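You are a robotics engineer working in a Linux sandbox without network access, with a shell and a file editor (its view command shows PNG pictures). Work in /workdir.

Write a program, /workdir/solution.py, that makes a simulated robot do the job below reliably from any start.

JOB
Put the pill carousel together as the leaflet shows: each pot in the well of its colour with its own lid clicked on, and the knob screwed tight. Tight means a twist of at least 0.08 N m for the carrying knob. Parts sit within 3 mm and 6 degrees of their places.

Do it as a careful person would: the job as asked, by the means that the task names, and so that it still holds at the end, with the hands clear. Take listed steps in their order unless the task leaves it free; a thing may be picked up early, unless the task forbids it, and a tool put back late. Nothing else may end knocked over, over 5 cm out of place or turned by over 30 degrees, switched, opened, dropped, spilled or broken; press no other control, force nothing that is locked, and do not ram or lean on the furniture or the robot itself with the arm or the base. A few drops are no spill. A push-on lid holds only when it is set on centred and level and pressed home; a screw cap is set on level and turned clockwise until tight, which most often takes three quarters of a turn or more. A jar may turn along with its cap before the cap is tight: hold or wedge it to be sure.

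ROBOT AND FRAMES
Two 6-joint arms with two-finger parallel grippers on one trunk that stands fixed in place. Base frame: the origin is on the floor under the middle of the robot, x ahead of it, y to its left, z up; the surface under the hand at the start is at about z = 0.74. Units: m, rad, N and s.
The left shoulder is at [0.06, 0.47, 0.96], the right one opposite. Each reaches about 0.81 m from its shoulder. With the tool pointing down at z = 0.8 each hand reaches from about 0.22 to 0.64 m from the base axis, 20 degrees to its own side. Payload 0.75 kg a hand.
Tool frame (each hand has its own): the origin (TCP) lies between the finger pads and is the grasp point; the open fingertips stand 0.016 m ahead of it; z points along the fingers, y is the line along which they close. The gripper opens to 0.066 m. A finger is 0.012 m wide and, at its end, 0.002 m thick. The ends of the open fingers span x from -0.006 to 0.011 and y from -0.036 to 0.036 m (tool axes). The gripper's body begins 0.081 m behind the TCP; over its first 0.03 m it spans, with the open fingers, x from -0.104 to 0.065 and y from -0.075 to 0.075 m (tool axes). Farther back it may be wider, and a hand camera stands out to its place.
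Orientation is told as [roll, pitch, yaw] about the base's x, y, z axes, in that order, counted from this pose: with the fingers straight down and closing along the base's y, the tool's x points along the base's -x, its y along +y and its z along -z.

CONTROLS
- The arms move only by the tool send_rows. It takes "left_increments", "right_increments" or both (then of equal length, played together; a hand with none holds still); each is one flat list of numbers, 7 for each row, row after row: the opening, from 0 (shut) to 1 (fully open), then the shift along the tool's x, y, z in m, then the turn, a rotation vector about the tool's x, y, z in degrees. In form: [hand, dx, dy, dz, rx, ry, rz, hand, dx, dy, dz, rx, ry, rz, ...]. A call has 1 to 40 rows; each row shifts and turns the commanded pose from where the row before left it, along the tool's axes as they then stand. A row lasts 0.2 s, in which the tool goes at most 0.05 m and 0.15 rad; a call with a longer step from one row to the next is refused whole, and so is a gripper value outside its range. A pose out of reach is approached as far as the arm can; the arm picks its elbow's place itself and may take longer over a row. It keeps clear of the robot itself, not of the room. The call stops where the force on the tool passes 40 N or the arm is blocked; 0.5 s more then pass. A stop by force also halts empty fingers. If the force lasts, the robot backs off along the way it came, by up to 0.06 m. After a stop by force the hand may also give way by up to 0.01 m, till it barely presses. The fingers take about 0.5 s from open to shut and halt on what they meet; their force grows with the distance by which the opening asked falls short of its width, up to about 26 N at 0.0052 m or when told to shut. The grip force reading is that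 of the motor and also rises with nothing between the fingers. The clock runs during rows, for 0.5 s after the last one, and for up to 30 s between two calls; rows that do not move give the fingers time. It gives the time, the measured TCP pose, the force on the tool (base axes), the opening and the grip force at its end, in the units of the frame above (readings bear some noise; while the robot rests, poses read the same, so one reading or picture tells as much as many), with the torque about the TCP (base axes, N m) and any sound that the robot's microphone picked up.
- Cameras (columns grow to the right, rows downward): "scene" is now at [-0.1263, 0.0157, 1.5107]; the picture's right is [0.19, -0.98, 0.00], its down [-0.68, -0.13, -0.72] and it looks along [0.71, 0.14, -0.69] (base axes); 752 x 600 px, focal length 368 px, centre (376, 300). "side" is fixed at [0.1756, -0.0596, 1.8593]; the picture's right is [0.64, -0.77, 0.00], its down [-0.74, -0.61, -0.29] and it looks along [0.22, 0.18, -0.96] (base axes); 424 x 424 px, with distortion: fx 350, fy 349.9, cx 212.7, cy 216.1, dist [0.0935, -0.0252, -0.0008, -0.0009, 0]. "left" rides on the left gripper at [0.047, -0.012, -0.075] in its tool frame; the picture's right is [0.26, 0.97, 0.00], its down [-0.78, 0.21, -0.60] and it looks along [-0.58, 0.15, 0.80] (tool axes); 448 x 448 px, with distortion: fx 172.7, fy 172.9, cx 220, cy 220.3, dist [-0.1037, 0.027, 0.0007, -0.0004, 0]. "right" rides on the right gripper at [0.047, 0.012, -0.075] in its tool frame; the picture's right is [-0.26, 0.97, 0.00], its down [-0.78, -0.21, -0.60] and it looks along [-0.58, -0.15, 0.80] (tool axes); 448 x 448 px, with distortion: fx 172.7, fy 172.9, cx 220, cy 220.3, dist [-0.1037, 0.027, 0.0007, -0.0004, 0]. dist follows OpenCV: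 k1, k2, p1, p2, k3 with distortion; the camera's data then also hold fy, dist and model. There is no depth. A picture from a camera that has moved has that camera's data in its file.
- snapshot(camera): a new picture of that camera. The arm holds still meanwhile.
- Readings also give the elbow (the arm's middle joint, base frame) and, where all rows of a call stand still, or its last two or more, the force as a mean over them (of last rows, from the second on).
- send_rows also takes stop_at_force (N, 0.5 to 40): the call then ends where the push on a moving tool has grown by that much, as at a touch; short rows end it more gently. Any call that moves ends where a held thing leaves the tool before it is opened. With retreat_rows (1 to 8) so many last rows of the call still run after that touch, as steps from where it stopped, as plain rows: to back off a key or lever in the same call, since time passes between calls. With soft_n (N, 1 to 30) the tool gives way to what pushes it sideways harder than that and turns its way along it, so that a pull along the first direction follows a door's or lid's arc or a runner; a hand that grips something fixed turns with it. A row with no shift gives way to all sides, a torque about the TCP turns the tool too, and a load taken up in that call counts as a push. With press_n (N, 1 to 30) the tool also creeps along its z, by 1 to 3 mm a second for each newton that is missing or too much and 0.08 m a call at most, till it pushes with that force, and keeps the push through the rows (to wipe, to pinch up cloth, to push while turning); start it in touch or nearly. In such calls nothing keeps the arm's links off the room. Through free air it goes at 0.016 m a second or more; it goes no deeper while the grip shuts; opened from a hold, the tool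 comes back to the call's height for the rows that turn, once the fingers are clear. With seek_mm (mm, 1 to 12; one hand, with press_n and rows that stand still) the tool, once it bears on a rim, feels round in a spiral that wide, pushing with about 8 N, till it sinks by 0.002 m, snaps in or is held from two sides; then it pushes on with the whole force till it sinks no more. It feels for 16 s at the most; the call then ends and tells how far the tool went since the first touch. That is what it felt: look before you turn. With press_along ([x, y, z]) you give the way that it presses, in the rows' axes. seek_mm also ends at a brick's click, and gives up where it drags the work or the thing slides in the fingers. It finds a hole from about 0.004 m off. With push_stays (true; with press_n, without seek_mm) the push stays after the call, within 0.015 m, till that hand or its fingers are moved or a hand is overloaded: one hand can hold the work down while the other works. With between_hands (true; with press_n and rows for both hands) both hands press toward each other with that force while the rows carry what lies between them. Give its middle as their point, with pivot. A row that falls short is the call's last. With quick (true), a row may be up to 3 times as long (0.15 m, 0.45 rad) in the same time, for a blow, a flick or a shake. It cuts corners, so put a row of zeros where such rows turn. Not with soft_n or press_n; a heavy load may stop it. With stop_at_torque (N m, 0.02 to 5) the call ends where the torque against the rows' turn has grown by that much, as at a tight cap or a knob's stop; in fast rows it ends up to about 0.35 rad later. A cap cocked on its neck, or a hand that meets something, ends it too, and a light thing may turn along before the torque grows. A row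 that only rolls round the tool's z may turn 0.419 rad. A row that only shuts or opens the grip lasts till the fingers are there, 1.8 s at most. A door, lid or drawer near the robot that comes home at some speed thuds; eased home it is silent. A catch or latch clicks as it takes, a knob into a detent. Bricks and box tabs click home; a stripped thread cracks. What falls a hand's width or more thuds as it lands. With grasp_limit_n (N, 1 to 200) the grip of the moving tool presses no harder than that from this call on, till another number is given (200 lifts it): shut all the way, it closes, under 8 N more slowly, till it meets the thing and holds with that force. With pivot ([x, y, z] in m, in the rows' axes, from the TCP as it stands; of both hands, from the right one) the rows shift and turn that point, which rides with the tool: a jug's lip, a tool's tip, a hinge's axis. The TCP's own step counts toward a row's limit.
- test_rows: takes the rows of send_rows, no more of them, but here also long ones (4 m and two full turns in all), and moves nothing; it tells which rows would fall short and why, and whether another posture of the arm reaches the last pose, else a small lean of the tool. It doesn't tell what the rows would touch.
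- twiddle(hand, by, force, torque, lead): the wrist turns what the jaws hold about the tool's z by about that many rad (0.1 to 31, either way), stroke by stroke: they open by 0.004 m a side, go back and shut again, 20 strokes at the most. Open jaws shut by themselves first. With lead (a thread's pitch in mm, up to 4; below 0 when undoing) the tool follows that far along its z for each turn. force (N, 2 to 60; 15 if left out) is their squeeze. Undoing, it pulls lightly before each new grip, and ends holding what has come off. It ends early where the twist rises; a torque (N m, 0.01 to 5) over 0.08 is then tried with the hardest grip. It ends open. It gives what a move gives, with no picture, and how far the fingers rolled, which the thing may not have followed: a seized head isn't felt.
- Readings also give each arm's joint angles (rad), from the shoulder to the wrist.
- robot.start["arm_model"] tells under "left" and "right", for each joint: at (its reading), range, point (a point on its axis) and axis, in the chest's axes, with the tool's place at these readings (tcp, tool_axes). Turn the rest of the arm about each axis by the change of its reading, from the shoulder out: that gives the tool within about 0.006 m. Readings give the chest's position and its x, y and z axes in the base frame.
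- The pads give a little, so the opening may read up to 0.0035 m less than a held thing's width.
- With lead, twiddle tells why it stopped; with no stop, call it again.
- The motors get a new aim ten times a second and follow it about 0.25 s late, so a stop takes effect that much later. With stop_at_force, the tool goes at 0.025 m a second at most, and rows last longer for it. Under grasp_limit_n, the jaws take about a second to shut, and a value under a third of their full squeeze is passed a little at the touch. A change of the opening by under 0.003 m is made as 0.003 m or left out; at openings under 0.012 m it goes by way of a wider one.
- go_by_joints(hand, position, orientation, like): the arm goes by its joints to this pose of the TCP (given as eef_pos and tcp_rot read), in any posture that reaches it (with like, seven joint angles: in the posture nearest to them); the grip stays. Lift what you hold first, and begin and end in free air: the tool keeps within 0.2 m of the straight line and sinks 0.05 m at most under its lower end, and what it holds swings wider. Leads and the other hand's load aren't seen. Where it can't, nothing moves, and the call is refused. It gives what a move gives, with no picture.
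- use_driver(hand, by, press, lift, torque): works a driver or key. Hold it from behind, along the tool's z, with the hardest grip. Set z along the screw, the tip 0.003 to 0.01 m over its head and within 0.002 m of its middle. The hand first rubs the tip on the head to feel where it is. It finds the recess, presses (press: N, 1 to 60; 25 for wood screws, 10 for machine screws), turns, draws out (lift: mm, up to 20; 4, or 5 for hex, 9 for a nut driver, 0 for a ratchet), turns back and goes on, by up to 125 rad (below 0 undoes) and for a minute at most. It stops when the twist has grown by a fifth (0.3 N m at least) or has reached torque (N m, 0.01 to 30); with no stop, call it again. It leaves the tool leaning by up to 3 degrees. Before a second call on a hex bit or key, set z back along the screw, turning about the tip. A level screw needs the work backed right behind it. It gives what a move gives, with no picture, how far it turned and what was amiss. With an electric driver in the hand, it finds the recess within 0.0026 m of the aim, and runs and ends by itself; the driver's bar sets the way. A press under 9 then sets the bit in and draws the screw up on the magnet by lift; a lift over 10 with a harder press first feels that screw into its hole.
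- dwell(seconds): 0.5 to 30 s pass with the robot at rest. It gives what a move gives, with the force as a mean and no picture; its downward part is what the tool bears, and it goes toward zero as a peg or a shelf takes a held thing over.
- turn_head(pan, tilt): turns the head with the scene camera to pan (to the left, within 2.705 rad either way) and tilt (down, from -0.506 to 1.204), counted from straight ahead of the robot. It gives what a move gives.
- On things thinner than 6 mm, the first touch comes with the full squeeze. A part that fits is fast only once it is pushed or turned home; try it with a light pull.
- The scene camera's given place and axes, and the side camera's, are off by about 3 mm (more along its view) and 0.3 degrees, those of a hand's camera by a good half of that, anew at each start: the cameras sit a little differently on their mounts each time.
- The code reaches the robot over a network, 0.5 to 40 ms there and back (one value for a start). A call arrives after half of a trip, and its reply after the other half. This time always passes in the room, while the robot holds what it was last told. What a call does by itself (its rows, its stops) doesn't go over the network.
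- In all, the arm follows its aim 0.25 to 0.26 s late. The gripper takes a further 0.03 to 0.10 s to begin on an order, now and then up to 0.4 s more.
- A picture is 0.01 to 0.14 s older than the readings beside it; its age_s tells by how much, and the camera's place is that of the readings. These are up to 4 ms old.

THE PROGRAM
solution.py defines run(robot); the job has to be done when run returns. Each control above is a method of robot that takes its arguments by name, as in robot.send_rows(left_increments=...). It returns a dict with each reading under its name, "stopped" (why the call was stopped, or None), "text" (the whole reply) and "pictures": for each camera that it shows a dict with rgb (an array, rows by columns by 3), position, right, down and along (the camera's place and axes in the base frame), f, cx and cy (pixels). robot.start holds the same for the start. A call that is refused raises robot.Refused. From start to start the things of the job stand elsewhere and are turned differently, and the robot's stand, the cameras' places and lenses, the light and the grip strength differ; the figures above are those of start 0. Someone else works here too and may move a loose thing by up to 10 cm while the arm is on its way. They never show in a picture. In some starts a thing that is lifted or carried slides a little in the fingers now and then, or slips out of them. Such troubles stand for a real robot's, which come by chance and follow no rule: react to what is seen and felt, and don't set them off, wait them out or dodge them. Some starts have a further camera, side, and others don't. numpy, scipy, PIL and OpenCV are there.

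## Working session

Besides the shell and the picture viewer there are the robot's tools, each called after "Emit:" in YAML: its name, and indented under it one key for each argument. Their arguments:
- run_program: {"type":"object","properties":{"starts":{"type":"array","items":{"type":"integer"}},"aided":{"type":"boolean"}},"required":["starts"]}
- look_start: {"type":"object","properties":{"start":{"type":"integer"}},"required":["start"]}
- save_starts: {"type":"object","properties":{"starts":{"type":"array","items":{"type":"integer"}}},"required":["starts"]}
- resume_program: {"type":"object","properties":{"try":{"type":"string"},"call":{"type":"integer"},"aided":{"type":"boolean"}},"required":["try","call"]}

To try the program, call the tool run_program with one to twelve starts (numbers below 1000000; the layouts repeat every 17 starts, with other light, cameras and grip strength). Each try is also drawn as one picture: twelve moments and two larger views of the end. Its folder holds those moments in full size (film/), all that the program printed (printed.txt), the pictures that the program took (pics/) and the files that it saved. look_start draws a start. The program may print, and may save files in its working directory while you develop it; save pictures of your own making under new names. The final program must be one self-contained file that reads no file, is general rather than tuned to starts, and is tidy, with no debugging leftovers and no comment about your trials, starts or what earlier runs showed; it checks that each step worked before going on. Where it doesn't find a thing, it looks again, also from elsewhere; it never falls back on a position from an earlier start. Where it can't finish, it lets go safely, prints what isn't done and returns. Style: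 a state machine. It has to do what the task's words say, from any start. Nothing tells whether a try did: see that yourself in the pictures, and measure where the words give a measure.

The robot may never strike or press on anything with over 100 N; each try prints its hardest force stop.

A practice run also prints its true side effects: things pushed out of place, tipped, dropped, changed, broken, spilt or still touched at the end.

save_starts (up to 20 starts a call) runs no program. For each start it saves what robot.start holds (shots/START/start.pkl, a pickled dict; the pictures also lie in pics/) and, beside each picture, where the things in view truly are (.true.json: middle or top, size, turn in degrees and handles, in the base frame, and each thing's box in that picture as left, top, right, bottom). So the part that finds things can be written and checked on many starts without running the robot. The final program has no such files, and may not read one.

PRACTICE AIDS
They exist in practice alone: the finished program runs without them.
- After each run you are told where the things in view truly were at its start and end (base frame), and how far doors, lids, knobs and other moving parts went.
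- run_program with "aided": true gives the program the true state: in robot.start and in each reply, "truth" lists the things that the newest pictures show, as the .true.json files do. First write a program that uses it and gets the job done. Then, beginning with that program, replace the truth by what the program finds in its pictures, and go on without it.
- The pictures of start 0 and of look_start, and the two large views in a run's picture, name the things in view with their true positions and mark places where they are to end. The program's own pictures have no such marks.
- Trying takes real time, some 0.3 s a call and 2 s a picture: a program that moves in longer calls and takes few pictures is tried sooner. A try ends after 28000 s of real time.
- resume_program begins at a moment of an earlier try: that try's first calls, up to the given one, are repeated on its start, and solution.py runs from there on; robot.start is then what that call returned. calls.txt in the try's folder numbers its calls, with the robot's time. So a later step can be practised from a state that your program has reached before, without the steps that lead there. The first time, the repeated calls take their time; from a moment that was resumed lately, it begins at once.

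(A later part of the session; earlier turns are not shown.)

```bash
cd /workdir && cat src/e_arm.py src/f_calib.py
```

```text
# ---------------------------------------------------------------- the arms

SHOULDER = {"left": np.array([0.06, 0.47, 0.96]), "right": np.array([0.06, -0.47, 0.96])}
UPPER_ARM, BEND, FOREARM, HAND = np.hypot(0.3, 0.06), np.arctan2(0.06, 0.3), 0.3, 0.1997
JOINT_RANGE = np.array([(-2.6, 2.6), (-1.7, 1.2), (0.6, 2.9), (-2.0, 2.0), (0.2, 2.1), (-2.9, 2.9)])
STIFFNESS = np.array([150.0, 250.0, 200.0, 40.0, 40.0, 10.0])  # N m / rad
OPEN, TIP, PAD = 0.066, 0.016, 0.003  # the widest gap; the fingertips' z and the pads' x in the tool frame
# The left hand as its own camera sees it: one finger's corners, and four edges of the open fingers.
FINGER = 1e-3 * np.array([(-2, -1, 17), (9, -1, 17), (-2, 3, 17), (9, 3, 17), (-24, 4, -56), (33, -1, -53), (33, 12, -53),
                          (25, 26, -50), (18, 18, -22), (-24, 26, -56), (14, 45, -66), (-12, 45, -66)])
FINGER_EDGES = 1e-3 * np.array([[(-1.1, -32.6, 16.7), (-26.8, -40.3, -35.3)], [(17.5, -45.8, -20.3), (8.3, -35.1, 16.7)],
                                [(-22.8, 39.8, -35.3), (-2.8, 33.8, 16.7)], [(7.5, 36.3, 16.7), (16.1, 50.5, -20.3)]])
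CAMERA = np.array([0.047, -0.0125, -0.0745])


def tool_pose(side, q):
    column = about_z(q[0])
    forearm = column @ about_y(q[1] + q[2])
    R = forearm @ about_z(q[3]) @ about_y(q[4]) @ about_z(q[5])
    elbow = SHOULDER[side] + column @ about_y(q[1] + BEND)[:, 2] * UPPER_ARM
    return pose(R, elbow + forearm[:, 2] * FOREARM + R[:, 2] * HAND)


def joint_angles(side, T):
    """The elbow-up posture for a pose; a stretched arm if it is too far."""
    wrist = T[:3, 3] - T[:3, 2] * HAND - SHOULDER[side]
    far, out = length(wrist), length(wrist[:2])
    upper = np.arctan2(out, wrist[2]) - np.arccos(min(1, (UPPER_ARM ** 2 + far ** 2 - FOREARM ** 2) / (2 * UPPER_ARM * far)))
    fore = np.arctan2(out - UPPER_ARM * np.sin(upper), wrist[2] - UPPER_ARM * np.cos(upper))
    M = (about_z(bearing(wrist)) @ about_y(fore)).T @ T[:3, :3]
    return np.array([bearing(wrist), upper - BEND, fore - upper + BEND, np.arctan2(M[1, 2], M[0, 2]),
                     np.arccos(np.clip(M[2, 2], -1, 1)), np.arctan2(M[2, 1], -M[2, 0])])


def difference(A, B):
    """The shift and the turn that take pose A to pose B."""
    return np.r_[B[:3, 3] - A[:3, 3], turn_vector(B[:3, :3] @ A[:3, :3].T)]


def jacobian(side, q):
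    T = tool_pose(side, q)
    return np.column_stack([difference(T, tool_pose(side, q + step)) for step in 1e-6 * np.eye(6)]) * 1e6


def lag(q, way):
    """How far each joint stays behind its command, by weight and friction, when it turns the given way."""
    lean = (about_y(q[1] + q[2]) @ about_z(q[3]) @ about_y(q[4]))[0, 2]
    lever = 1.5 * UPPER_ARM * np.sin(q[1] + BEND) + FOREARM * np.sin(q[1] + q[2]) + 0.15 * lean
    sag, friction = np.array([[0, -33 * lever, -7, 0, -0.5 - 9 * lean, 0], [2.7, 4 + 16 * lever, 10, 2.5, 5, 3]])
    return 1e-3 * (sag + friction * way)


def eased(count):
    return 0.5 - 0.5 * np.cos(np.pi * np.arange(1, count + 1) / count)


class Arm:
    """One arm. Poses are true ones: the joints' readings with their measured offsets added."""

    def __init__(self, robot, side):
        self.robot, self.side = robot, side
        self.mirror = np.array([1, 1 if side == "left" else -1, 1])
        self.offsets, self.way, self.trim = np.zeros(6), np.zeros(6), np.zeros((3, 6))
        self.snaps = 0
        self.read(robot.start)
        self.opening, self.aim, self.cast = OPEN, self.angles, None
        self.mount = inverse(self.T) @ View(robot.start["pictures"][side]).T
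        self.mount[:3, 3] = CAMERA * self.mirror

    def read(self, reply):
        R = Rotation.from_euler("xyz", reply[self.side + "_tcp_rot"]).as_matrix() @ FINGERS_DOWN
        self.angles = joint_angles(self.side, pose(R, reply[self.side + "_eef_pos"]))
        self.gap, self.force = reply[self.side + "_finger_gap"], np.array(reply[self.side + "_wrist_force"])
        self.twist, self.reply = reply[self.side + "_moment"][2], reply
        self.snaps += "snap" in reply.get("text", "")

    @property
    def q(self):
        return self.angles + self.offsets

    @property
    def T(self):
        return tool_pose(self.side, self.q)

    def reaches(self, T):
        q = joint_angles(self.side, T) - self.offsets
        return bool(np.all((q > JOINT_RANGE[:, 0]) & (q < JOINT_RANGE[:, 1])))

    def regain(self):
        """Give the arm a known command again, where it stands, after a call that was cut short."""
        self.way = np.zeros(6)
        self.aim = self.angles + lag(self.q, self.way)
        T = tool_pose(self.side, self.aim)
        self.read(self.robot.go_by_joints(
            hand=self.side, position=T[:3, 3].tolist(), like=list(self.reply[self.side + "_joint angles"]),
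            orientation=Rotation.from_matrix(T[:3, :3] @ FINGERS_DOWN).as_euler("xyz").tolist()))

    def play(self, aims, **options):
        """Send joint commands, one to a row; too long a step is cut into several rows."""
        rows, last = [], tool_pose(self.side, self.aim)
        for aim in aims:
            T, rolling = tool_pose(self.side, aim), np.array_equal(aim[:5], self.aim[:5])
            step = difference(last, T)
            count = 1 + int(max(length(step[:3]) / 0.048, length(step[3:]) / (0.41 if rolling else 0.145)))
            for goal in [between(last, T, (k + 1) / count) for k in range(count)]:
                step = inverse(last) @ goal
                rows.append([self.opening / OPEN, *step[:3, 3], *np.degrees(turn_vector(step[:3, :3]))])
                last = goal
            self.aim = aim
        for k in range(0, len(rows), 40):
            self.read(self.robot.send_rows(**{self.side + "_increments": np.ravel(rows[k:k + 40]).tolist()}, **options))
            why = self.reply["stopped"] or "out of reach" in self.reply["text"] and "out of reach"
            if why:
                self.regain()
                raise Stopped(f"the {self.side} arm: {why}")

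    def follow(self, path, push=None, free=True, friction=0.9):
        """Go through these joint angles. A push is a force to put on what the hand meets."""
        aims, aim, last, moving = [], self.aim, self.q, np.full(6, push is not None or not free)
        for q in path:
            turning = abs(q - last) > 0.0012
            self.way, last = np.where(turning, np.sign(q - last), self.way), np.where(turning, q, last)
            moving |= turning
            which = (self.way.astype(int) + 1, np.arange(6))
            aim = np.where(moving, q - self.offsets + lag(q, friction * self.way) + self.trim[which], aim)
            aims.append(aim if push is None else aim + jacobian(self.side, q)[:3].T @ push / STIFFNESS)
        self.play(aims + aims[-1:])
        if free and push is None:
            self.trim[which] = np.clip(self.trim[which] + 0.35 * moving * (path[-1] - self.q), -0.008, 0.008)

    def line(self, A, B, step):
        """Joint angles along a straight way that starts and ends gently."""
        change = difference(A, B)
        count = 1 + int(np.pi / 2 * max(length(change[:3]) / step, length(change[3:]) / (4 * step)))
        return [joint_angles(self.side, between(A, B, share)) for share in eased(count)]

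    def arc(self, A, B):
        """Joint angles along the way on which all joints turn evenly."""
        a, b = joint_angles(self.side, A), joint_angles(self.side, B)
        change = difference(A, B)
        count = 1 + int(np.pi / 2 * max(length(change[:3]) / 0.04, length(change[3:]) / 0.14, abs(b - a).max() / 0.2))
        return [a + share * (b - a) for share in eased(count)]

    def move(self, T, step=0.015, **options):
        self.follow(self.line(self.T, T, step), **options)

    def settle(self, T, within, height=0.0012):
        """Close in on a pose; the wrist, which is the finest, takes up the last bit sideways."""
        weights, allowed = np.array([1, 1, 0, 0.01, 0.01, 0.03]), np.array([within, within, height, 0.012, 0.012, 0.02])
        for _ in range(3):
            miss = difference(self.T, T)
            if np.all(abs(miss) < allowed):
                return
            J = jacobian(self.side, self.q)[:, 3:]
            wrist = np.linalg.lstsq(J * weights[:, None], miss * weights, rcond=None)[0]
            enough = np.all(abs(miss - J @ wrist) < 0.9 * allowed)
            self.follow([self.q + np.r_[0, 0, 0, wrist] if enough else joint_angles(self.side, T)], friction=0.7)

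    def press(self, force, rows=3, **options):
        """Push straight down with this force."""
        down = jacobian(self.side, self.angles)[:3] @ np.linalg.solve(jacobian(self.side, self.q), np.r_[-UP, 0, 0, 0])
        along = down @ tool_pose(self.side, self.aim)[:3, :3] / length(down)
        self.read(self.robot.send_rows(**{self.side + "_increments": [self.opening / OPEN, 0, 0, 0, 0, 0, 0] * rows},
                                       press_n=force, press_along=along.tolist(), **options))
        self.regain()

    def roll(self, q, end, step, **options):
        """Roll the hand to the angle end, with the other joints at q. Rolling shakes off their friction."""
        self.way, rest = np.zeros(6), (q - self.offsets + lag(q, 0) + self.trim[1])[:5]
        angles = np.linspace(self.aim[5], end, 2 + int(abs(end - self.aim[5]) / step))
        self.play([np.r_[rest, angle] for angle in angles], **options)

    def grip(self, gap):
        self.opening = min(gap, OPEN)
        self.play([self.aim] * 3)

    def look(self):
        """A picture from the hand, with the fingers left out of it."""
        view = View(self.robot.snapshot(camera=self.side)["pictures"][self.side], self.T @ self.mount)
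        for sign in (-1, 1):
            corners = apply(inverse(self.mount), (FINGER + (0, self.gap / 2, 0)) * (1, sign, 1))
            hull = cv2.convexHull(np.float32(corners[:, :2] / np.maximum(corners[:, 2:], 0.004)))[:, 0]
            rim = np.linspace(hull, np.roll(hull, -1, 0), 12, axis=1).reshape(-1, 2).clip(-1.7, 1.7)
            cv2.fillPoly(view.hidden, [np.int32(view.pixels(apply(view.T, np.c_[rim, np.ones(len(rim))])).round())], 1)
        view.hidden[385:] = 1
        view.hidden = cv2.dilate(view.hidden, np.ones((9, 9), np.uint8))
        return view.balance(self.cast)
# ---------------------------------------------------------------- calibration


def place_hand_camera(arm, views):
    """Correct where the camera sits on its hand, from the edges of the open fingers in its pictures."""
    ends = FINGER_EDGES[:, ::arm.mirror[1]] * arm.mirror
    points = np.linspace(ends[:, 0], ends[:, 1], 25, axis=1).reshape(-1, 3)
    tangents = np.repeat(ends[:, 1] - ends[:, 0], 25, 0) * 20
    for reach in (10, 5, 3):
        rows, offsets = [], []
        for view in views:
            view.T = arm.mount
            normals, steps = view.normals(points, tangents), np.arange(-reach - 2, reach + 2.1, 0.5)
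            light = sample(view.light, view.pixels(points)[:, None] + steps[:, None] * normals[:, None])
            offset, merit = peaks(steps[4:-4], np.exp(light[:, 6:-2]) - np.exp(light[:, 2:-6]),
                                  (light[:, 8:] - light[:, :-8]) * np.exp(-0.3 * (steps[4:-4] / reach) ** 2))
            rows.append(-view.gradients(points, normals)[merit > 0.15])
            offsets.append(offset[merit > 0.15])
        rows, offsets = np.vstack(rows), np.concatenate(offsets)
        shift = least_squares(lambda d: np.r_[rows @ d - offsets, 100 * d], np.zeros(3), loss="cauchy", f_scale=reach / 4).x
        arm.mount = shifted(arm.mount, shift)


def calibrate(head, shots, at):
    """Make all pictures agree on where the parts lie, by the arms' joint offsets and the head camera's place.

    Each shot is an arm, its joint readings and its picture."""
    names, given = list(at), head.T
    views, part = [head] + [view for _, _, view in shots], {"left": slice(0, 6), "right": slice(6, 12)}
    leeway = np.r_[np.full(12, 0.04), np.full(3, 0.008), np.full(3, 0.006), np.full(2 * len(names), 0.05)]
    start = x = np.r_[np.zeros(18), np.ravel([at[name][:2, 3] for name in names])]

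    def cameras(x):
        return np.array([pose(turn(x[12:15]) @ given[:3, :3], given[:3, 3] + x[15:18])]
                        + [tool_pose(arm.side, angles + x[part[arm.side]]) @ arm.mount for arm, angles, _ in shots])

    def spots(x):
        return np.c_[x[18:].reshape(-1, 2), np.full(len(names), TABLE)]

    def misses(x):
        T = cameras(x)[camera]
        local = np.einsum("nji,nj->ni", T[:, :3, :3], spots(x)[thing] - T[:, :3, 3])
        return np.r_[2 * np.arcsinh(np.einsum("nij,nj->ni", weight, local - seen).ravel() / 2), (x - start) / leeway]

    for search in (40, 12, 0):
        sightings = []
        for (i, (view, T)), (j, name) in itertools.product(enumerate(zip(views, cameras(x))), enumerate(names)):
            view.T = T
            if not view.sees(at[name][None, :3, 3])[0]:
                continue
            found = fit(view, at[name], shape(name), spin=0.1, slide=0.03, rise=0.03, search=search if i else 0)
            if found.quality > 0.6:
                ray = found.T[:3, 3] - view.eye
                spread = (np.linalg.inv(found.information[3:, 3:] + 100 * np.eye(3)) + 0.02 ** 2 * np.outer(ray, ray)
                          + (0.0003 ** 2 + (0.001 * length(ray)) ** 2) * np.eye(3))
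                sightings.append((i, j, ray @ T[:3, :3], np.linalg.inv(np.linalg.cholesky(spread)) @ T[:3, :3]))
        if len(sightings) < 10:
            raise Setback("too few parts were seen to measure the arms by")
        camera, thing, seen, weight = map(np.array, zip(*sightings))
        x = least_squares(misses, x, x_scale=leeway, max_nfev=40).x
        for name, spot in zip(names, spots(x)):
            at[name] = pose(at[name][:3, :3], spot)
    head.T = cameras(x)[0]
    for arm, _, _ in shots:
        arm.offsets = x[part[arm.side]]
```

```bash
cd /workdir && cat src/c_vision.py src/d_survey.py; cat rp.py dv.py
```

```text
# ---------------------------------------------------------------- pictures

# Colours as log(red / green), log(blue / green): hue in degrees, least and greatest saturation.
PALETTE = {
    "wood": (-35, 0.45, 0.75), "grey": (130, 0.0, 0.2), "red": (-6, 1.0, 2.6), "orange": (-53, 1.1, 2.6),
    "yellow": (-83, 0.8, 3.0), "green": (-133, 0.7, 2.4), "teal": (181, 0.7, 2.4), "blue": (127, 0.85, 2.2),
    "purple": (57, 0.9, 2.3), "pink": (26, 0.5, 1.5),
}
WOOD = np.array([0.45, -0.31])
GREYS = ("black", "steel", "white", "thread", "mirror")
Fit = namedtuple("Fit", "T quality information")


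def sample(image, px):
    grid = np.asarray(px, np.float32).reshape(-1, px.shape[-2], 2)
    rows = [cv2.remap(image, g[..., 0], g[..., 1], cv2.INTER_LINEAR, borderMode=cv2.BORDER_REPLICATE)
            for g in np.array_split(grid, 1 + len(grid) // 30000)]
    return np.concatenate(rows).reshape(px.shape[:-1] + image.shape[2:])


class View:
    """A picture with its camera, and how much each pixel looks like each paint."""

    def __init__(self, picture, T=None):
        u, _, v = np.linalg.svd(np.column_stack([picture["right"], picture["down"], picture["along"]]))
        self.T = pose(u @ v, picture["position"]) if T is None else T
        self.focal = np.array([picture["f"], picture.get("fy", picture["f"])])
        self.centre = np.array([picture["cx"], picture["cy"]])
        self.distortion = np.array(picture.get("dist", np.zeros(5)), float)
        self.rgb = cv2.GaussianBlur(np.asarray(picture["rgb"], np.float32), (0, 0), 0.7)
        self.size = np.array(self.rgb.shape[1::-1])
        self.hidden = np.zeros(self.rgb.shape[:2], np.uint8)
        self.light = np.log(self.rgb + 8).mean(-1)
        logs = np.log((self.rgb + 8) / (320 - self.rgb))  # undoes the camera's squeezing of bright tones
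        self.chroma = logs[..., ::2] - logs[..., 1:2]
        self.cast, self.table_light, self.share = np.zeros(2), 4.4, {}

    @property
    def eye(self):
        return self.T[:3, 3]

    def balance(self, cast=None):
        """Take colour cast and brightness from the table top, and sort the pixels by paint."""
        spots = GRID[::2, ::2].reshape(-1, 3)
        u, v = self.pixels(spots[self.sees(spots)]).astype(int).T
        for spread in (0.25, 0.15):
            wood = length(self.chroma[v, u] - self.cast - WOOD) < spread
            if wood.sum() > 100:
                self.cast = np.median(self.chroma[v, u][wood], 0) - WOOD
                self.table_light = np.median(self.light[v, u][wood])
        if cast is not None:
            self.cast = cast
        tint, weights = self.chroma - np.float32(self.cast), {}
        for paint, (hue, least, most) in PALETTE.items():
            c, s = np.float32(heading(np.radians(hue))[:2])
            along, across = tint[..., 0] * c + tint[..., 1] * s, tint[..., 1] * c - tint[..., 0] * s
            nearest = np.clip(along, least, most)
            weights[paint] = (0.3 + ((along - nearest) / 0.15) ** 2 + (across / (0.1 + 0.1 * nearest)) ** 2) ** -2
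        weights["wood"] *= np.exp(-(np.maximum(self.light - self.table_light - 0.35, 0) / 0.12) ** 2)
        total = sum(weights.values())
        self.share = {paint: np.float32(w / total) for paint, w in weights.items()}
        self.share.update({paint: self.share["grey"] for paint in GREYS})
        shade = cv2.morphologyEx(self.light, cv2.MORPH_BLACKHAT, cv2.getStructuringElement(cv2.MORPH_ELLIPSE, (21, 21)))
        self.share["hole"] = np.clip((shade - 0.08) / 0.3, 0, 1)
        return self

    def pixels(self, points):
        local = apply(inverse(self.T), points)
        x = np.clip(local[..., :2] / np.maximum(local[..., 2:], 1e-3), -3, 3)
        r2, xy = (x * x).sum(-1, keepdims=True), x[..., :1] * x[..., 1:]
        k1, k2, p1, p2, k3 = self.distortion
        bent = x * (1 + r2 * (k1 + r2 * (k2 + r2 * k3))) + 2 * xy * [p1, p2] + (r2 + 2 * x * x) * [p2, p1]
        return self.centre + self.focal * bent

    def rays(self, px):
        K = np.array([[self.focal[0], 0, self.centre[0]], [0, self.focal[1], self.centre[1]], [0, 0, 1]])
        x = cv2.undistortPointsIter(np.asarray(px, float).reshape(-1, 1, 2), K, self.distortion, None, None,
                                    (3, 12, 1e-7))[:, 0]
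        rays = np.c_[x, np.ones(len(x))] @ self.T[:3, :3].T
        return rays / length(rays)[:, None]

    def sees(self, points):
        px = self.pixels(points)
        ok = (px > 4).all(-1) & (px < self.size - 5).all(-1) & (apply(inverse(self.T), points)[..., 2] > 0.01)
        u, v = px[ok].astype(int).T
        ok[ok] = self.hidden[v, u] == 0
        return ok

    def shares(self, paints, px):
        out = np.zeros(px.shape[:-1], np.float32)
        for paint in set(paints):
            out[paints == paint] = sample(self.share[paint], px[paints == paint])
        return out

    def normals(self, points, tangents):
        along = self.pixels(points + 1e-4 * tangents) - self.pixels(points)
        return along[:, ::-1] * [1, -1] / (length(along)[:, None] + 1e-12)

    def gradients(self, points, normals):
        """How far each point's image moves along its normal, in pixels for each metre that it is shifted."""
        px = self.pixels(points)
        return np.stack([((self.pixels(points + d) - px) * normals).sum(1) for d in 1e-5 * np.eye(3)], 1) * 1e5


def first_hit(view, px, bodies):
    """For each pixel the number of the nearest tube that it shows, or -1."""
    rays = view.rays(px)
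    nearest, who, number = np.full(len(rays), np.inf), np.full(len(rays), -1), 0
    for T, tubes in bodies:
        eye, d = apply(inverse(T), view.eye), rays @ T[:3, :3]
        a = (d[:, :2] ** 2).sum(1) + 1e-12
        for t in tubes:
            o = eye - (t.x, t.y, 0)
            b, c, hits = d[:, :2] @ o[:2], o[:2] @ o[:2], []
            for z in (t.z0, t.z1):
                far = (z - o[2]) / (d[:, 2] + 1e-12)
                r2 = c + far * (2 * b + far * a)
                hits.append((far, (r2 < t.r ** 2) & (r2 >= t.bore ** 2)))
            for r, sign in ((t.r, -1), (t.bore, 1)):
                square = b * b - a * (c - r * r)
                far = (sign * np.sqrt(np.maximum(square, 0)) - b) / a
                z = o[2] + far * d[:, 2]
                hits.append((far, (square > 0) & (z > t.z0) & (z < t.z1)))
            for far, ok in hits:
                ok &= (far > 0) & (far < nearest)
                nearest[ok], who[ok] = far[ok], number
            number += 1
    return who


def outline(view, T, tubes, others=()):
    """Points of a body where its paint ends in the picture: places on the body, outward normals, paints."""
    eye, points, tangents, owners = apply(inverse(T), view.eye), [], [], []
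    for i, t in enumerate(tubes):
        axis = np.array([t.x, t.y, 0])
        e = eye - axis
        scale = view.focal[0] / length(e - t.z1 * UP)
        if t.paint == "mirror" or t.paint == "hole" and t.r * scale < 4:
            continue
        angles = np.linspace(0, 2 * np.pi, int(np.clip(2 * t.r * scale, 20, 120)), endpoint=False)
        for r, z in itertools.product((t.r, t.bore) if t.bore else (t.r,), (t.z0, t.z1)):
            points.append(axis + r * heading(angles) + z * UP)
            tangents.append(heading(angles + np.pi / 2))
        count = int((t.z1 - t.z0) * scale / 3)
        if length(e[:2]) > t.r and count:
            heights = t.z0 + (t.z1 - t.z0) * (np.arange(count)[:, None] + 0.5) / count
            for sign in (-1, 1):
                points.append(axis + t.r * heading(bearing(e) + sign * np.arccos(t.r / length(e[:2]))) + heights * UP)
                tangents.append(np.tile(UP, (count, 1)))
        owners += [i] * (sum(map(len, points)) - len(owners))
    points, tangents, owners = np.vstack(points), np.vstack(tangents), np.array(owners)
    seen = view.sees(apply(T, points))
    points, tangents, owners = points[seen], tangents[seen], owners[seen]
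    if not len(points):
        return points, points[:, :2], owners
    px, normals = view.pixels(apply(T, points)), view.normals(apply(T, points), tangents @ T[:3, :3].T)
    bodies = [(T, tubes), *others]
    paints = np.array(["grey" if t.paint in GREYS else t.paint for _, ts in bodies for t in ts] + ["none"])
    hits = first_hit(view, np.vstack([px + k * normals for k in (-2, -0.15, 0.15, 2)]), bodies).reshape(4, -1)
    same = paints[hits] == paints[owners]
    forward = (hits[1] == owners) & same[0] & ~same[2] & ~same[3]
    backward = (hits[2] == owners) & same[3] & ~same[1] & ~same[0]
    normals[backward] *= -1
    keep = forward | backward
    return points[keep], normals[keep], paints[owners[keep]]


def peaks(steps, strength, merit):
    """Along each row the place of the peak of strength that has most merit, and that merit."""
    top = np.zeros(strength.shape, bool)
    top[:, 1:-1] = (strength[:, 1:-1] >= strength[:, :-2]) & (strength[:, 1:-1] > strength[:, 2:])
    merit = merit * top
    rows, k = np.arange(len(merit)), merit.argmax(1).clip(1, len(steps) - 2)
    a, b, c = strength[rows, k - 1], strength[rows, k], strength[rows, k + 1]
    return steps[k] + 0.25 * np.clip((a - c) / np.minimum(a - 2 * b + c, -1e-6), -1, 1), merit[rows, k]


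def find_edges(view, px, normals, paints, reach):
    steps = np.arange(-reach - 3, reach + 3.1, 0.5)
    lines = px[:, None] + steps[:, None] * normals[:, None]
    rgb, share = sample(view.rgb, lines), view.shares(paints, lines)
    contrast, steps = length(rgb[:, 7:-5] - rgb[:, 5:-7]), steps[6:-6]
    ends = np.maximum(share[:, 3:-9], share[:, 1:-11]) * (1 - np.minimum(share[:, 9:-3], share[:, 11:-1]))
    offset, merit = peaks(steps, contrast, ends * contrast / (contrast + 8) * np.exp(-0.5 * (steps / reach) ** 2))
    return px + offset[:, None] * normals, merit > 0.12


def fit(view, guess, tubes, others=(), tilt=1e-4, spin=1e-4, slide=0.01, rise=0.01, search=0, jaws=None):
    """The pose at which a body's outline matches the picture. The four leeways say how far the guess may be off.

    Between jaws that close along the given line, a body can neither shift along that line nor tilt toward it."""
    T, lost = guess.copy(), Fit(guess, 0.0, np.zeros((6, 6)))
    if search:
        points, normals, paints = outline(view, T, tubes, others)
        if len(points) < 8:
            return lost
        steps = np.arange(-search, search + 1, 2)
        shifts = np.array(list(itertools.product(steps, steps)))
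        px, out = view.pixels(apply(T, points))[:, None] + shifts, 2.5 * normals[:, None]
        match = (view.shares(paints, px - out) * (1 - view.shares(paints, px + out))).mean(0)
        best = shifts[np.argmax(match * np.exp(-0.15 * (length(shifts) / search) ** 2))]
        middle = apply(T, points).mean(0)
        before, after = view.rays(view.pixels(middle) + np.array([(0, 0), best]))
        T[:3, 3] += (after - before) * length(middle - view.eye)
    prior = np.diag(np.array([tilt, tilt, spin, slide, slide, rise]) ** -2.0)
    if jaws is not None:
        for way in np.r_[np.cross(jaws, UP), 0, 0, 0], np.r_[0, 0, 0, jaws]:
            prior += np.outer(way, way) / 1e-4 ** 2
    for reach, slack in ((8, 4), (6, 2.5), (4, 1.2), (3, 0.7), (2.5, 0.6)):
        points, normals, paints = outline(view, T, tubes, others)
        if len(points) < 8:
            return lost
        edges, found = find_edges(view, view.pixels(apply(T, points)), normals, paints, reach)
        for _ in range(4):
            world = apply(T, points)
            miss = ((edges - view.pixels(world)) * normals).sum(1)
            gradients = view.gradients(world, normals)
            J = np.c_[np.cross(world - T[:3, 3], gradients), gradients]
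            weights = 4 * min(1, 60 / len(points)) * found / (1 + (miss / slack) ** 2)
            drift = np.r_[turn_vector(T[:3, :3] @ guess[:3, :3].T), T[:3, 3] - guess[:3, 3]]
            information = J.T @ (J * weights[:, None])
            step = np.linalg.solve(information + prior, J.T @ (weights * miss) - prior @ drift)
            T = pose(turn(step[:3]) @ T[:3, :3], T[:3, 3] + step[3:])
    return Fit(T, float(np.mean(found & (abs(miss) < 1.2))), information)


# ---------------------------------------------------------------- finding the parts from the head

CELL = 0.004
GRID = np.stack(np.meshgrid(np.arange(0.16, 0.86, CELL), np.arange(-0.8, 0.8, CELL), [TABLE], indexing="ij"), -1)[:, :, 0]
# Brightness against the table top, as a logarithm: usual value and spread.
BRIGHTNESS = {"foot": (0.5, 0.3), "ring": (-0.45, 0.3), "dish": (0.65, 0.35), "long column": (0.15, 0.6),
              "short column": (0.1, 0.6), "turntable": (0.85, 0.3)}


def cell_of(xy):
    index = np.round((np.asarray(xy)[..., :2] - GRID[0, 0, :2]) / CELL).astype(int)
    return tuple(np.moveaxis(np.clip(index, 0, np.array(GRID.shape[:2]) - 1), -1, 0))


def opened(mask, width):
    """The mask without what is narrower than width."""
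    return cv2.morphologyEx(np.uint8(mask), cv2.MORPH_OPEN, np.ones((width, width), np.uint8), borderValue=0)


def table_top(view):
    """Two masks over GRID: the table, and where its bare wood shows."""
    px = view.pixels(GRID)
    wood = (sample(view.share["wood"], px) > 0.5) & view.sees(GRID)
    wood = cv2.morphologyEx(np.uint8(wood), cv2.MORPH_CLOSE, np.ones((3, 3), np.uint8))
    count, labels, stats, _ = cv2.connectedComponentsWithStats(opened(wood, 5))
    broad = opened(labels == 1 + stats[1:, cv2.CC_STAT_AREA].argmax(), 13) if count > 1 else 0 * wood
    beside = np.flatnonzero(broad[GRID[:, 0, 0] < 0.45].any(0))  # the floor behind it may be wood, too
    if not len(beside):
        raise Setback("the table is not in view")
    broad[:, :beside[0]] = broad[:, beside[-1] + 1:] = 0
    table = cv2.fillConvexPoly(0 * wood, cv2.convexHull(cv2.findNonZero(broad)), 1) > 0
    return table, table & (opened(wood, 3) > 0)


def fixtures(table, bare, tubes):
    """Whatever else stands on the table, as tall posts."""
    covered = cv2.erode(np.uint8(table), np.ones((5, 5), np.uint8)) & ~bare
    for t in tubes:
        covered[length(GRID[..., :2] - (t.x, t.y)) < t.r + 0.01] = 0
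    covered = opened(covered | (1 - opened(1 - covered, 7)), 19)
    rim = covered - cv2.erode(covered, np.ones((7, 7), np.uint8))
    return [Tube("", 0.01, 0, TABLE + 0.3, 0, x, y) for x, y, _ in GRID[::3, ::3][rim[::3, ::3] > 0]]


def silhouette(view, spots, r, height, count=24):
    """For upright cylinders at these spots, the pixels round their outlines."""
    angles = np.linspace(0, 2 * np.pi, count, endpoint=False)
    toward = np.arctan2(*(view.eye - spots).T[1::-1])
    z = height * np.clip(0.5 - 1.5 * np.cos(angles), 0, 1)
    return view.pixels(spots[:, None] + r * heading(toward[:, None] + angles) + z[:, None] * UP)


def likeness(view, name):
    """How much each pixel looks like this part."""
    share = view.share[PARTS[name].paint]
    if name not in BRIGHTNESS:
        return cv2.morphologyEx(share, cv2.MORPH_CLOSE, np.ones((5, 5), np.uint8))
    usual, spread = BRIGHTNESS[name]
    off = np.maximum(abs(view.light - view.table_light - usual) - spread, 0)
    share = share * np.exp(-(off / 0.2) ** 2)
    return np.float32(share + sum(view.share[c] for c in COLOURS) if name == "turntable" else share)


def best_spot(view, name, allowed, claimed):
    """Where the picture looks most like this part standing on the table, and how much."""
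    r, height = PARTS[name][1:3]
    height = PLATE if name == "turntable" else height
    like = likeness(view, name) * ~claimed
    spots = GRID[allowed]
    spots = spots[sample(cv2.blur(like, (5, 5)), view.pixels(spots + height / 2 * UP)[:, None])[:, 0] > 0.25]
    if not len(spots):
        return 0.0, None
    inside = sum(weight * sample(like, silhouette(view, spots, share * r, height)).mean(1)
                 for share, weight in ((0.3, 0.2), (0.65, 0.35), (0.85, 0.45)))
    around = silhouette(view, spots, r + 0.007, height)
    wood = sample(view.share["wood"], around).mean(1)
    score = inside * (1 - sample(like, around).mean(1)) * (wood ** 2 if "column" in name else np.minimum(1, 2 * wood))
    return float(score.max()), spots[score.argmax()]


def turntable_angle(view, spot):
    """The bearing of the first well of a turntable that lies at spot."""
    angles = np.arange(0, 2 * np.pi, 0.04)
    rim = 0.0235 * heading(np.linspace(0, 2 * np.pi, 16, endpoint=False)) + 0.009 * UP
    score = sum(sample(view.share[c], view.pixels(spot + WELL_CIRCLE * heading(angles + i * WELL_STEP)[:, None] + rim)).mean(1)
                for i, c in enumerate(COLOURS))
    return angles[score.argmax()]


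def brightness(view, spot):
    return sample(view.light, silhouette(view, spot[None], 0.012, 0.02)).mean()


def find_parts(view, names, allowed, known=()):
    """Poses of those named parts that the picture shows on the table; known tubes are not looked at."""
    claimed, allowed, spots = np.zeros(view.hidden.shape, np.uint8), allowed.copy(), {}

    def claim(tubes):
        for t in tubes:
            px = silhouette(view, np.array([[t.x, t.y, t.z0]]), 1.05 * t.r + 0.002, t.z1 - t.z0)[0]
            cv2.fillConvexPoly(claimed, cv2.convexHull(np.int32(px.round())), 1)
            allowed[length(GRID[..., :2] - (t.x, t.y)) < t.r + 0.006] = False

    claim(known)
    for widest, narrowest in itertools.pairwise((1, 0.05, 0.015, 0.011, 0)):
        best = {name: best_spot(view, name, allowed, claimed > 0) for name in names if narrowest < PARTS[name].r <= widest}
        while best:
            name = max(best, key=lambda n: best[n][0])
            score, spot = best.pop(name)
            if score < 0.3:
                break
            spots[name] = spot
            claim(moved(shape(name), spot))
            for other, (_, there) in best.items():
                if there is not None and length(there - spot) < PARTS[name].r + PARTS[other].r + 0.04:
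                    best[other] = best_spot(view, other, allowed, claimed > 0)
    for pot, lid in ((c + " pot", c + " lid") for c in COLOURS):
        if pot in spots and lid in spots and brightness(view, spots[pot]) > brightness(view, spots[lid]):
            spots[pot], spots[lid] = spots[lid], spots[pot]
    found = {}
    for name, spot in spots.items():
        T = pose(about_z(turntable_angle(view, spot) if name == "turntable" else 0), spot)
        found[name] = fit(view, T, shape(name), spin=0.05 if name == "turntable" else 1e-4, slide=0.005, rise=1e-5).T
    return found
exec(open('/workdir/dv.py').read())
import collections
def entries(run):
    L=log(run);pic=None
    for t,k in L:
        if t=='snapshot': pic=list(k['reply']['pictures'].values())[0];tr=k['reply'].get('truth')
        if t in('locate','hold'):
            tr2=tr.get('things') if isinstance(tr,dict) else tr
            k['truth']={nm(x['name']):x for x in tr2 or []}
            yield t,k,pic
def view_of(k,pic,st):
    a=Arm.__new__(Arm);a.__dict__.update([x for x in st['arms'] if x['side']==k['side']][0]);a.gap=k['gap']
    class R:
        def snapshot(s,camera): return {'pictures':{camera:pic}}
    a.robot=R();T=k['cam']@inverse(a.mount);a.angles=joint_angles(a.side,T)-a.offsets
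    v=a.look();v.T=k['cam'];return v
def state(run): return pickle.load(open(sorted(glob.glob(f'/workdir/runs/{run}/state_*.pkl'))[0],'rb'))
def draw(v,T,tubes,scale=3,box=(120,110,330,290),others=()):
    im=cv2.resize(bgr(v,.6),None,fx=scale,fy=scale,interpolation=cv2.INTER_CUBIC)
    p,n,_=outline(v,T,tubes,others)
    if len(p):
        for x,y in v.pixels(apply(T,p)): cv2.circle(im,(int((x+.5)*scale),int((y+.5)*scale)),1,(0,0,255),-1)
    x0,y0,x1,y1=[b*scale for b in box]
    return im[y0:y1,x0:x1]
import glob,pickle,sys,time
for f in sorted(glob.glob('/workdir/src/[a-z]_*.py')): exec(open(f).read())
from tools import *
from sheet import sheet
np.set_printoptions(suppress=True,linewidth=200,precision=1)
NM={'carousel foot':'foot','glide ring':'ring','carousel turntable':'turntable','dose dish':'dish'}
def nm(n): return NM.get(n,n.replace(' pill pot',' pot').replace(' pot lid',' lid'))
def log(run): return pickle.load(open(f'/workdir/runs/{run}/log.pkl','rb'))
def bgr(v,g=.75): return np.ascontiguousarray((255*(np.asarray(v.rgb if hasattr(v,'rgb') else v['rgb'])[...,::-1]/255.)**g).astype(np.uint8))
def pics(L,cam): return [k['reply']['pictures'][cam] for t,k in L if t=='snapshot' and cam in k['reply']['pictures']]
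```

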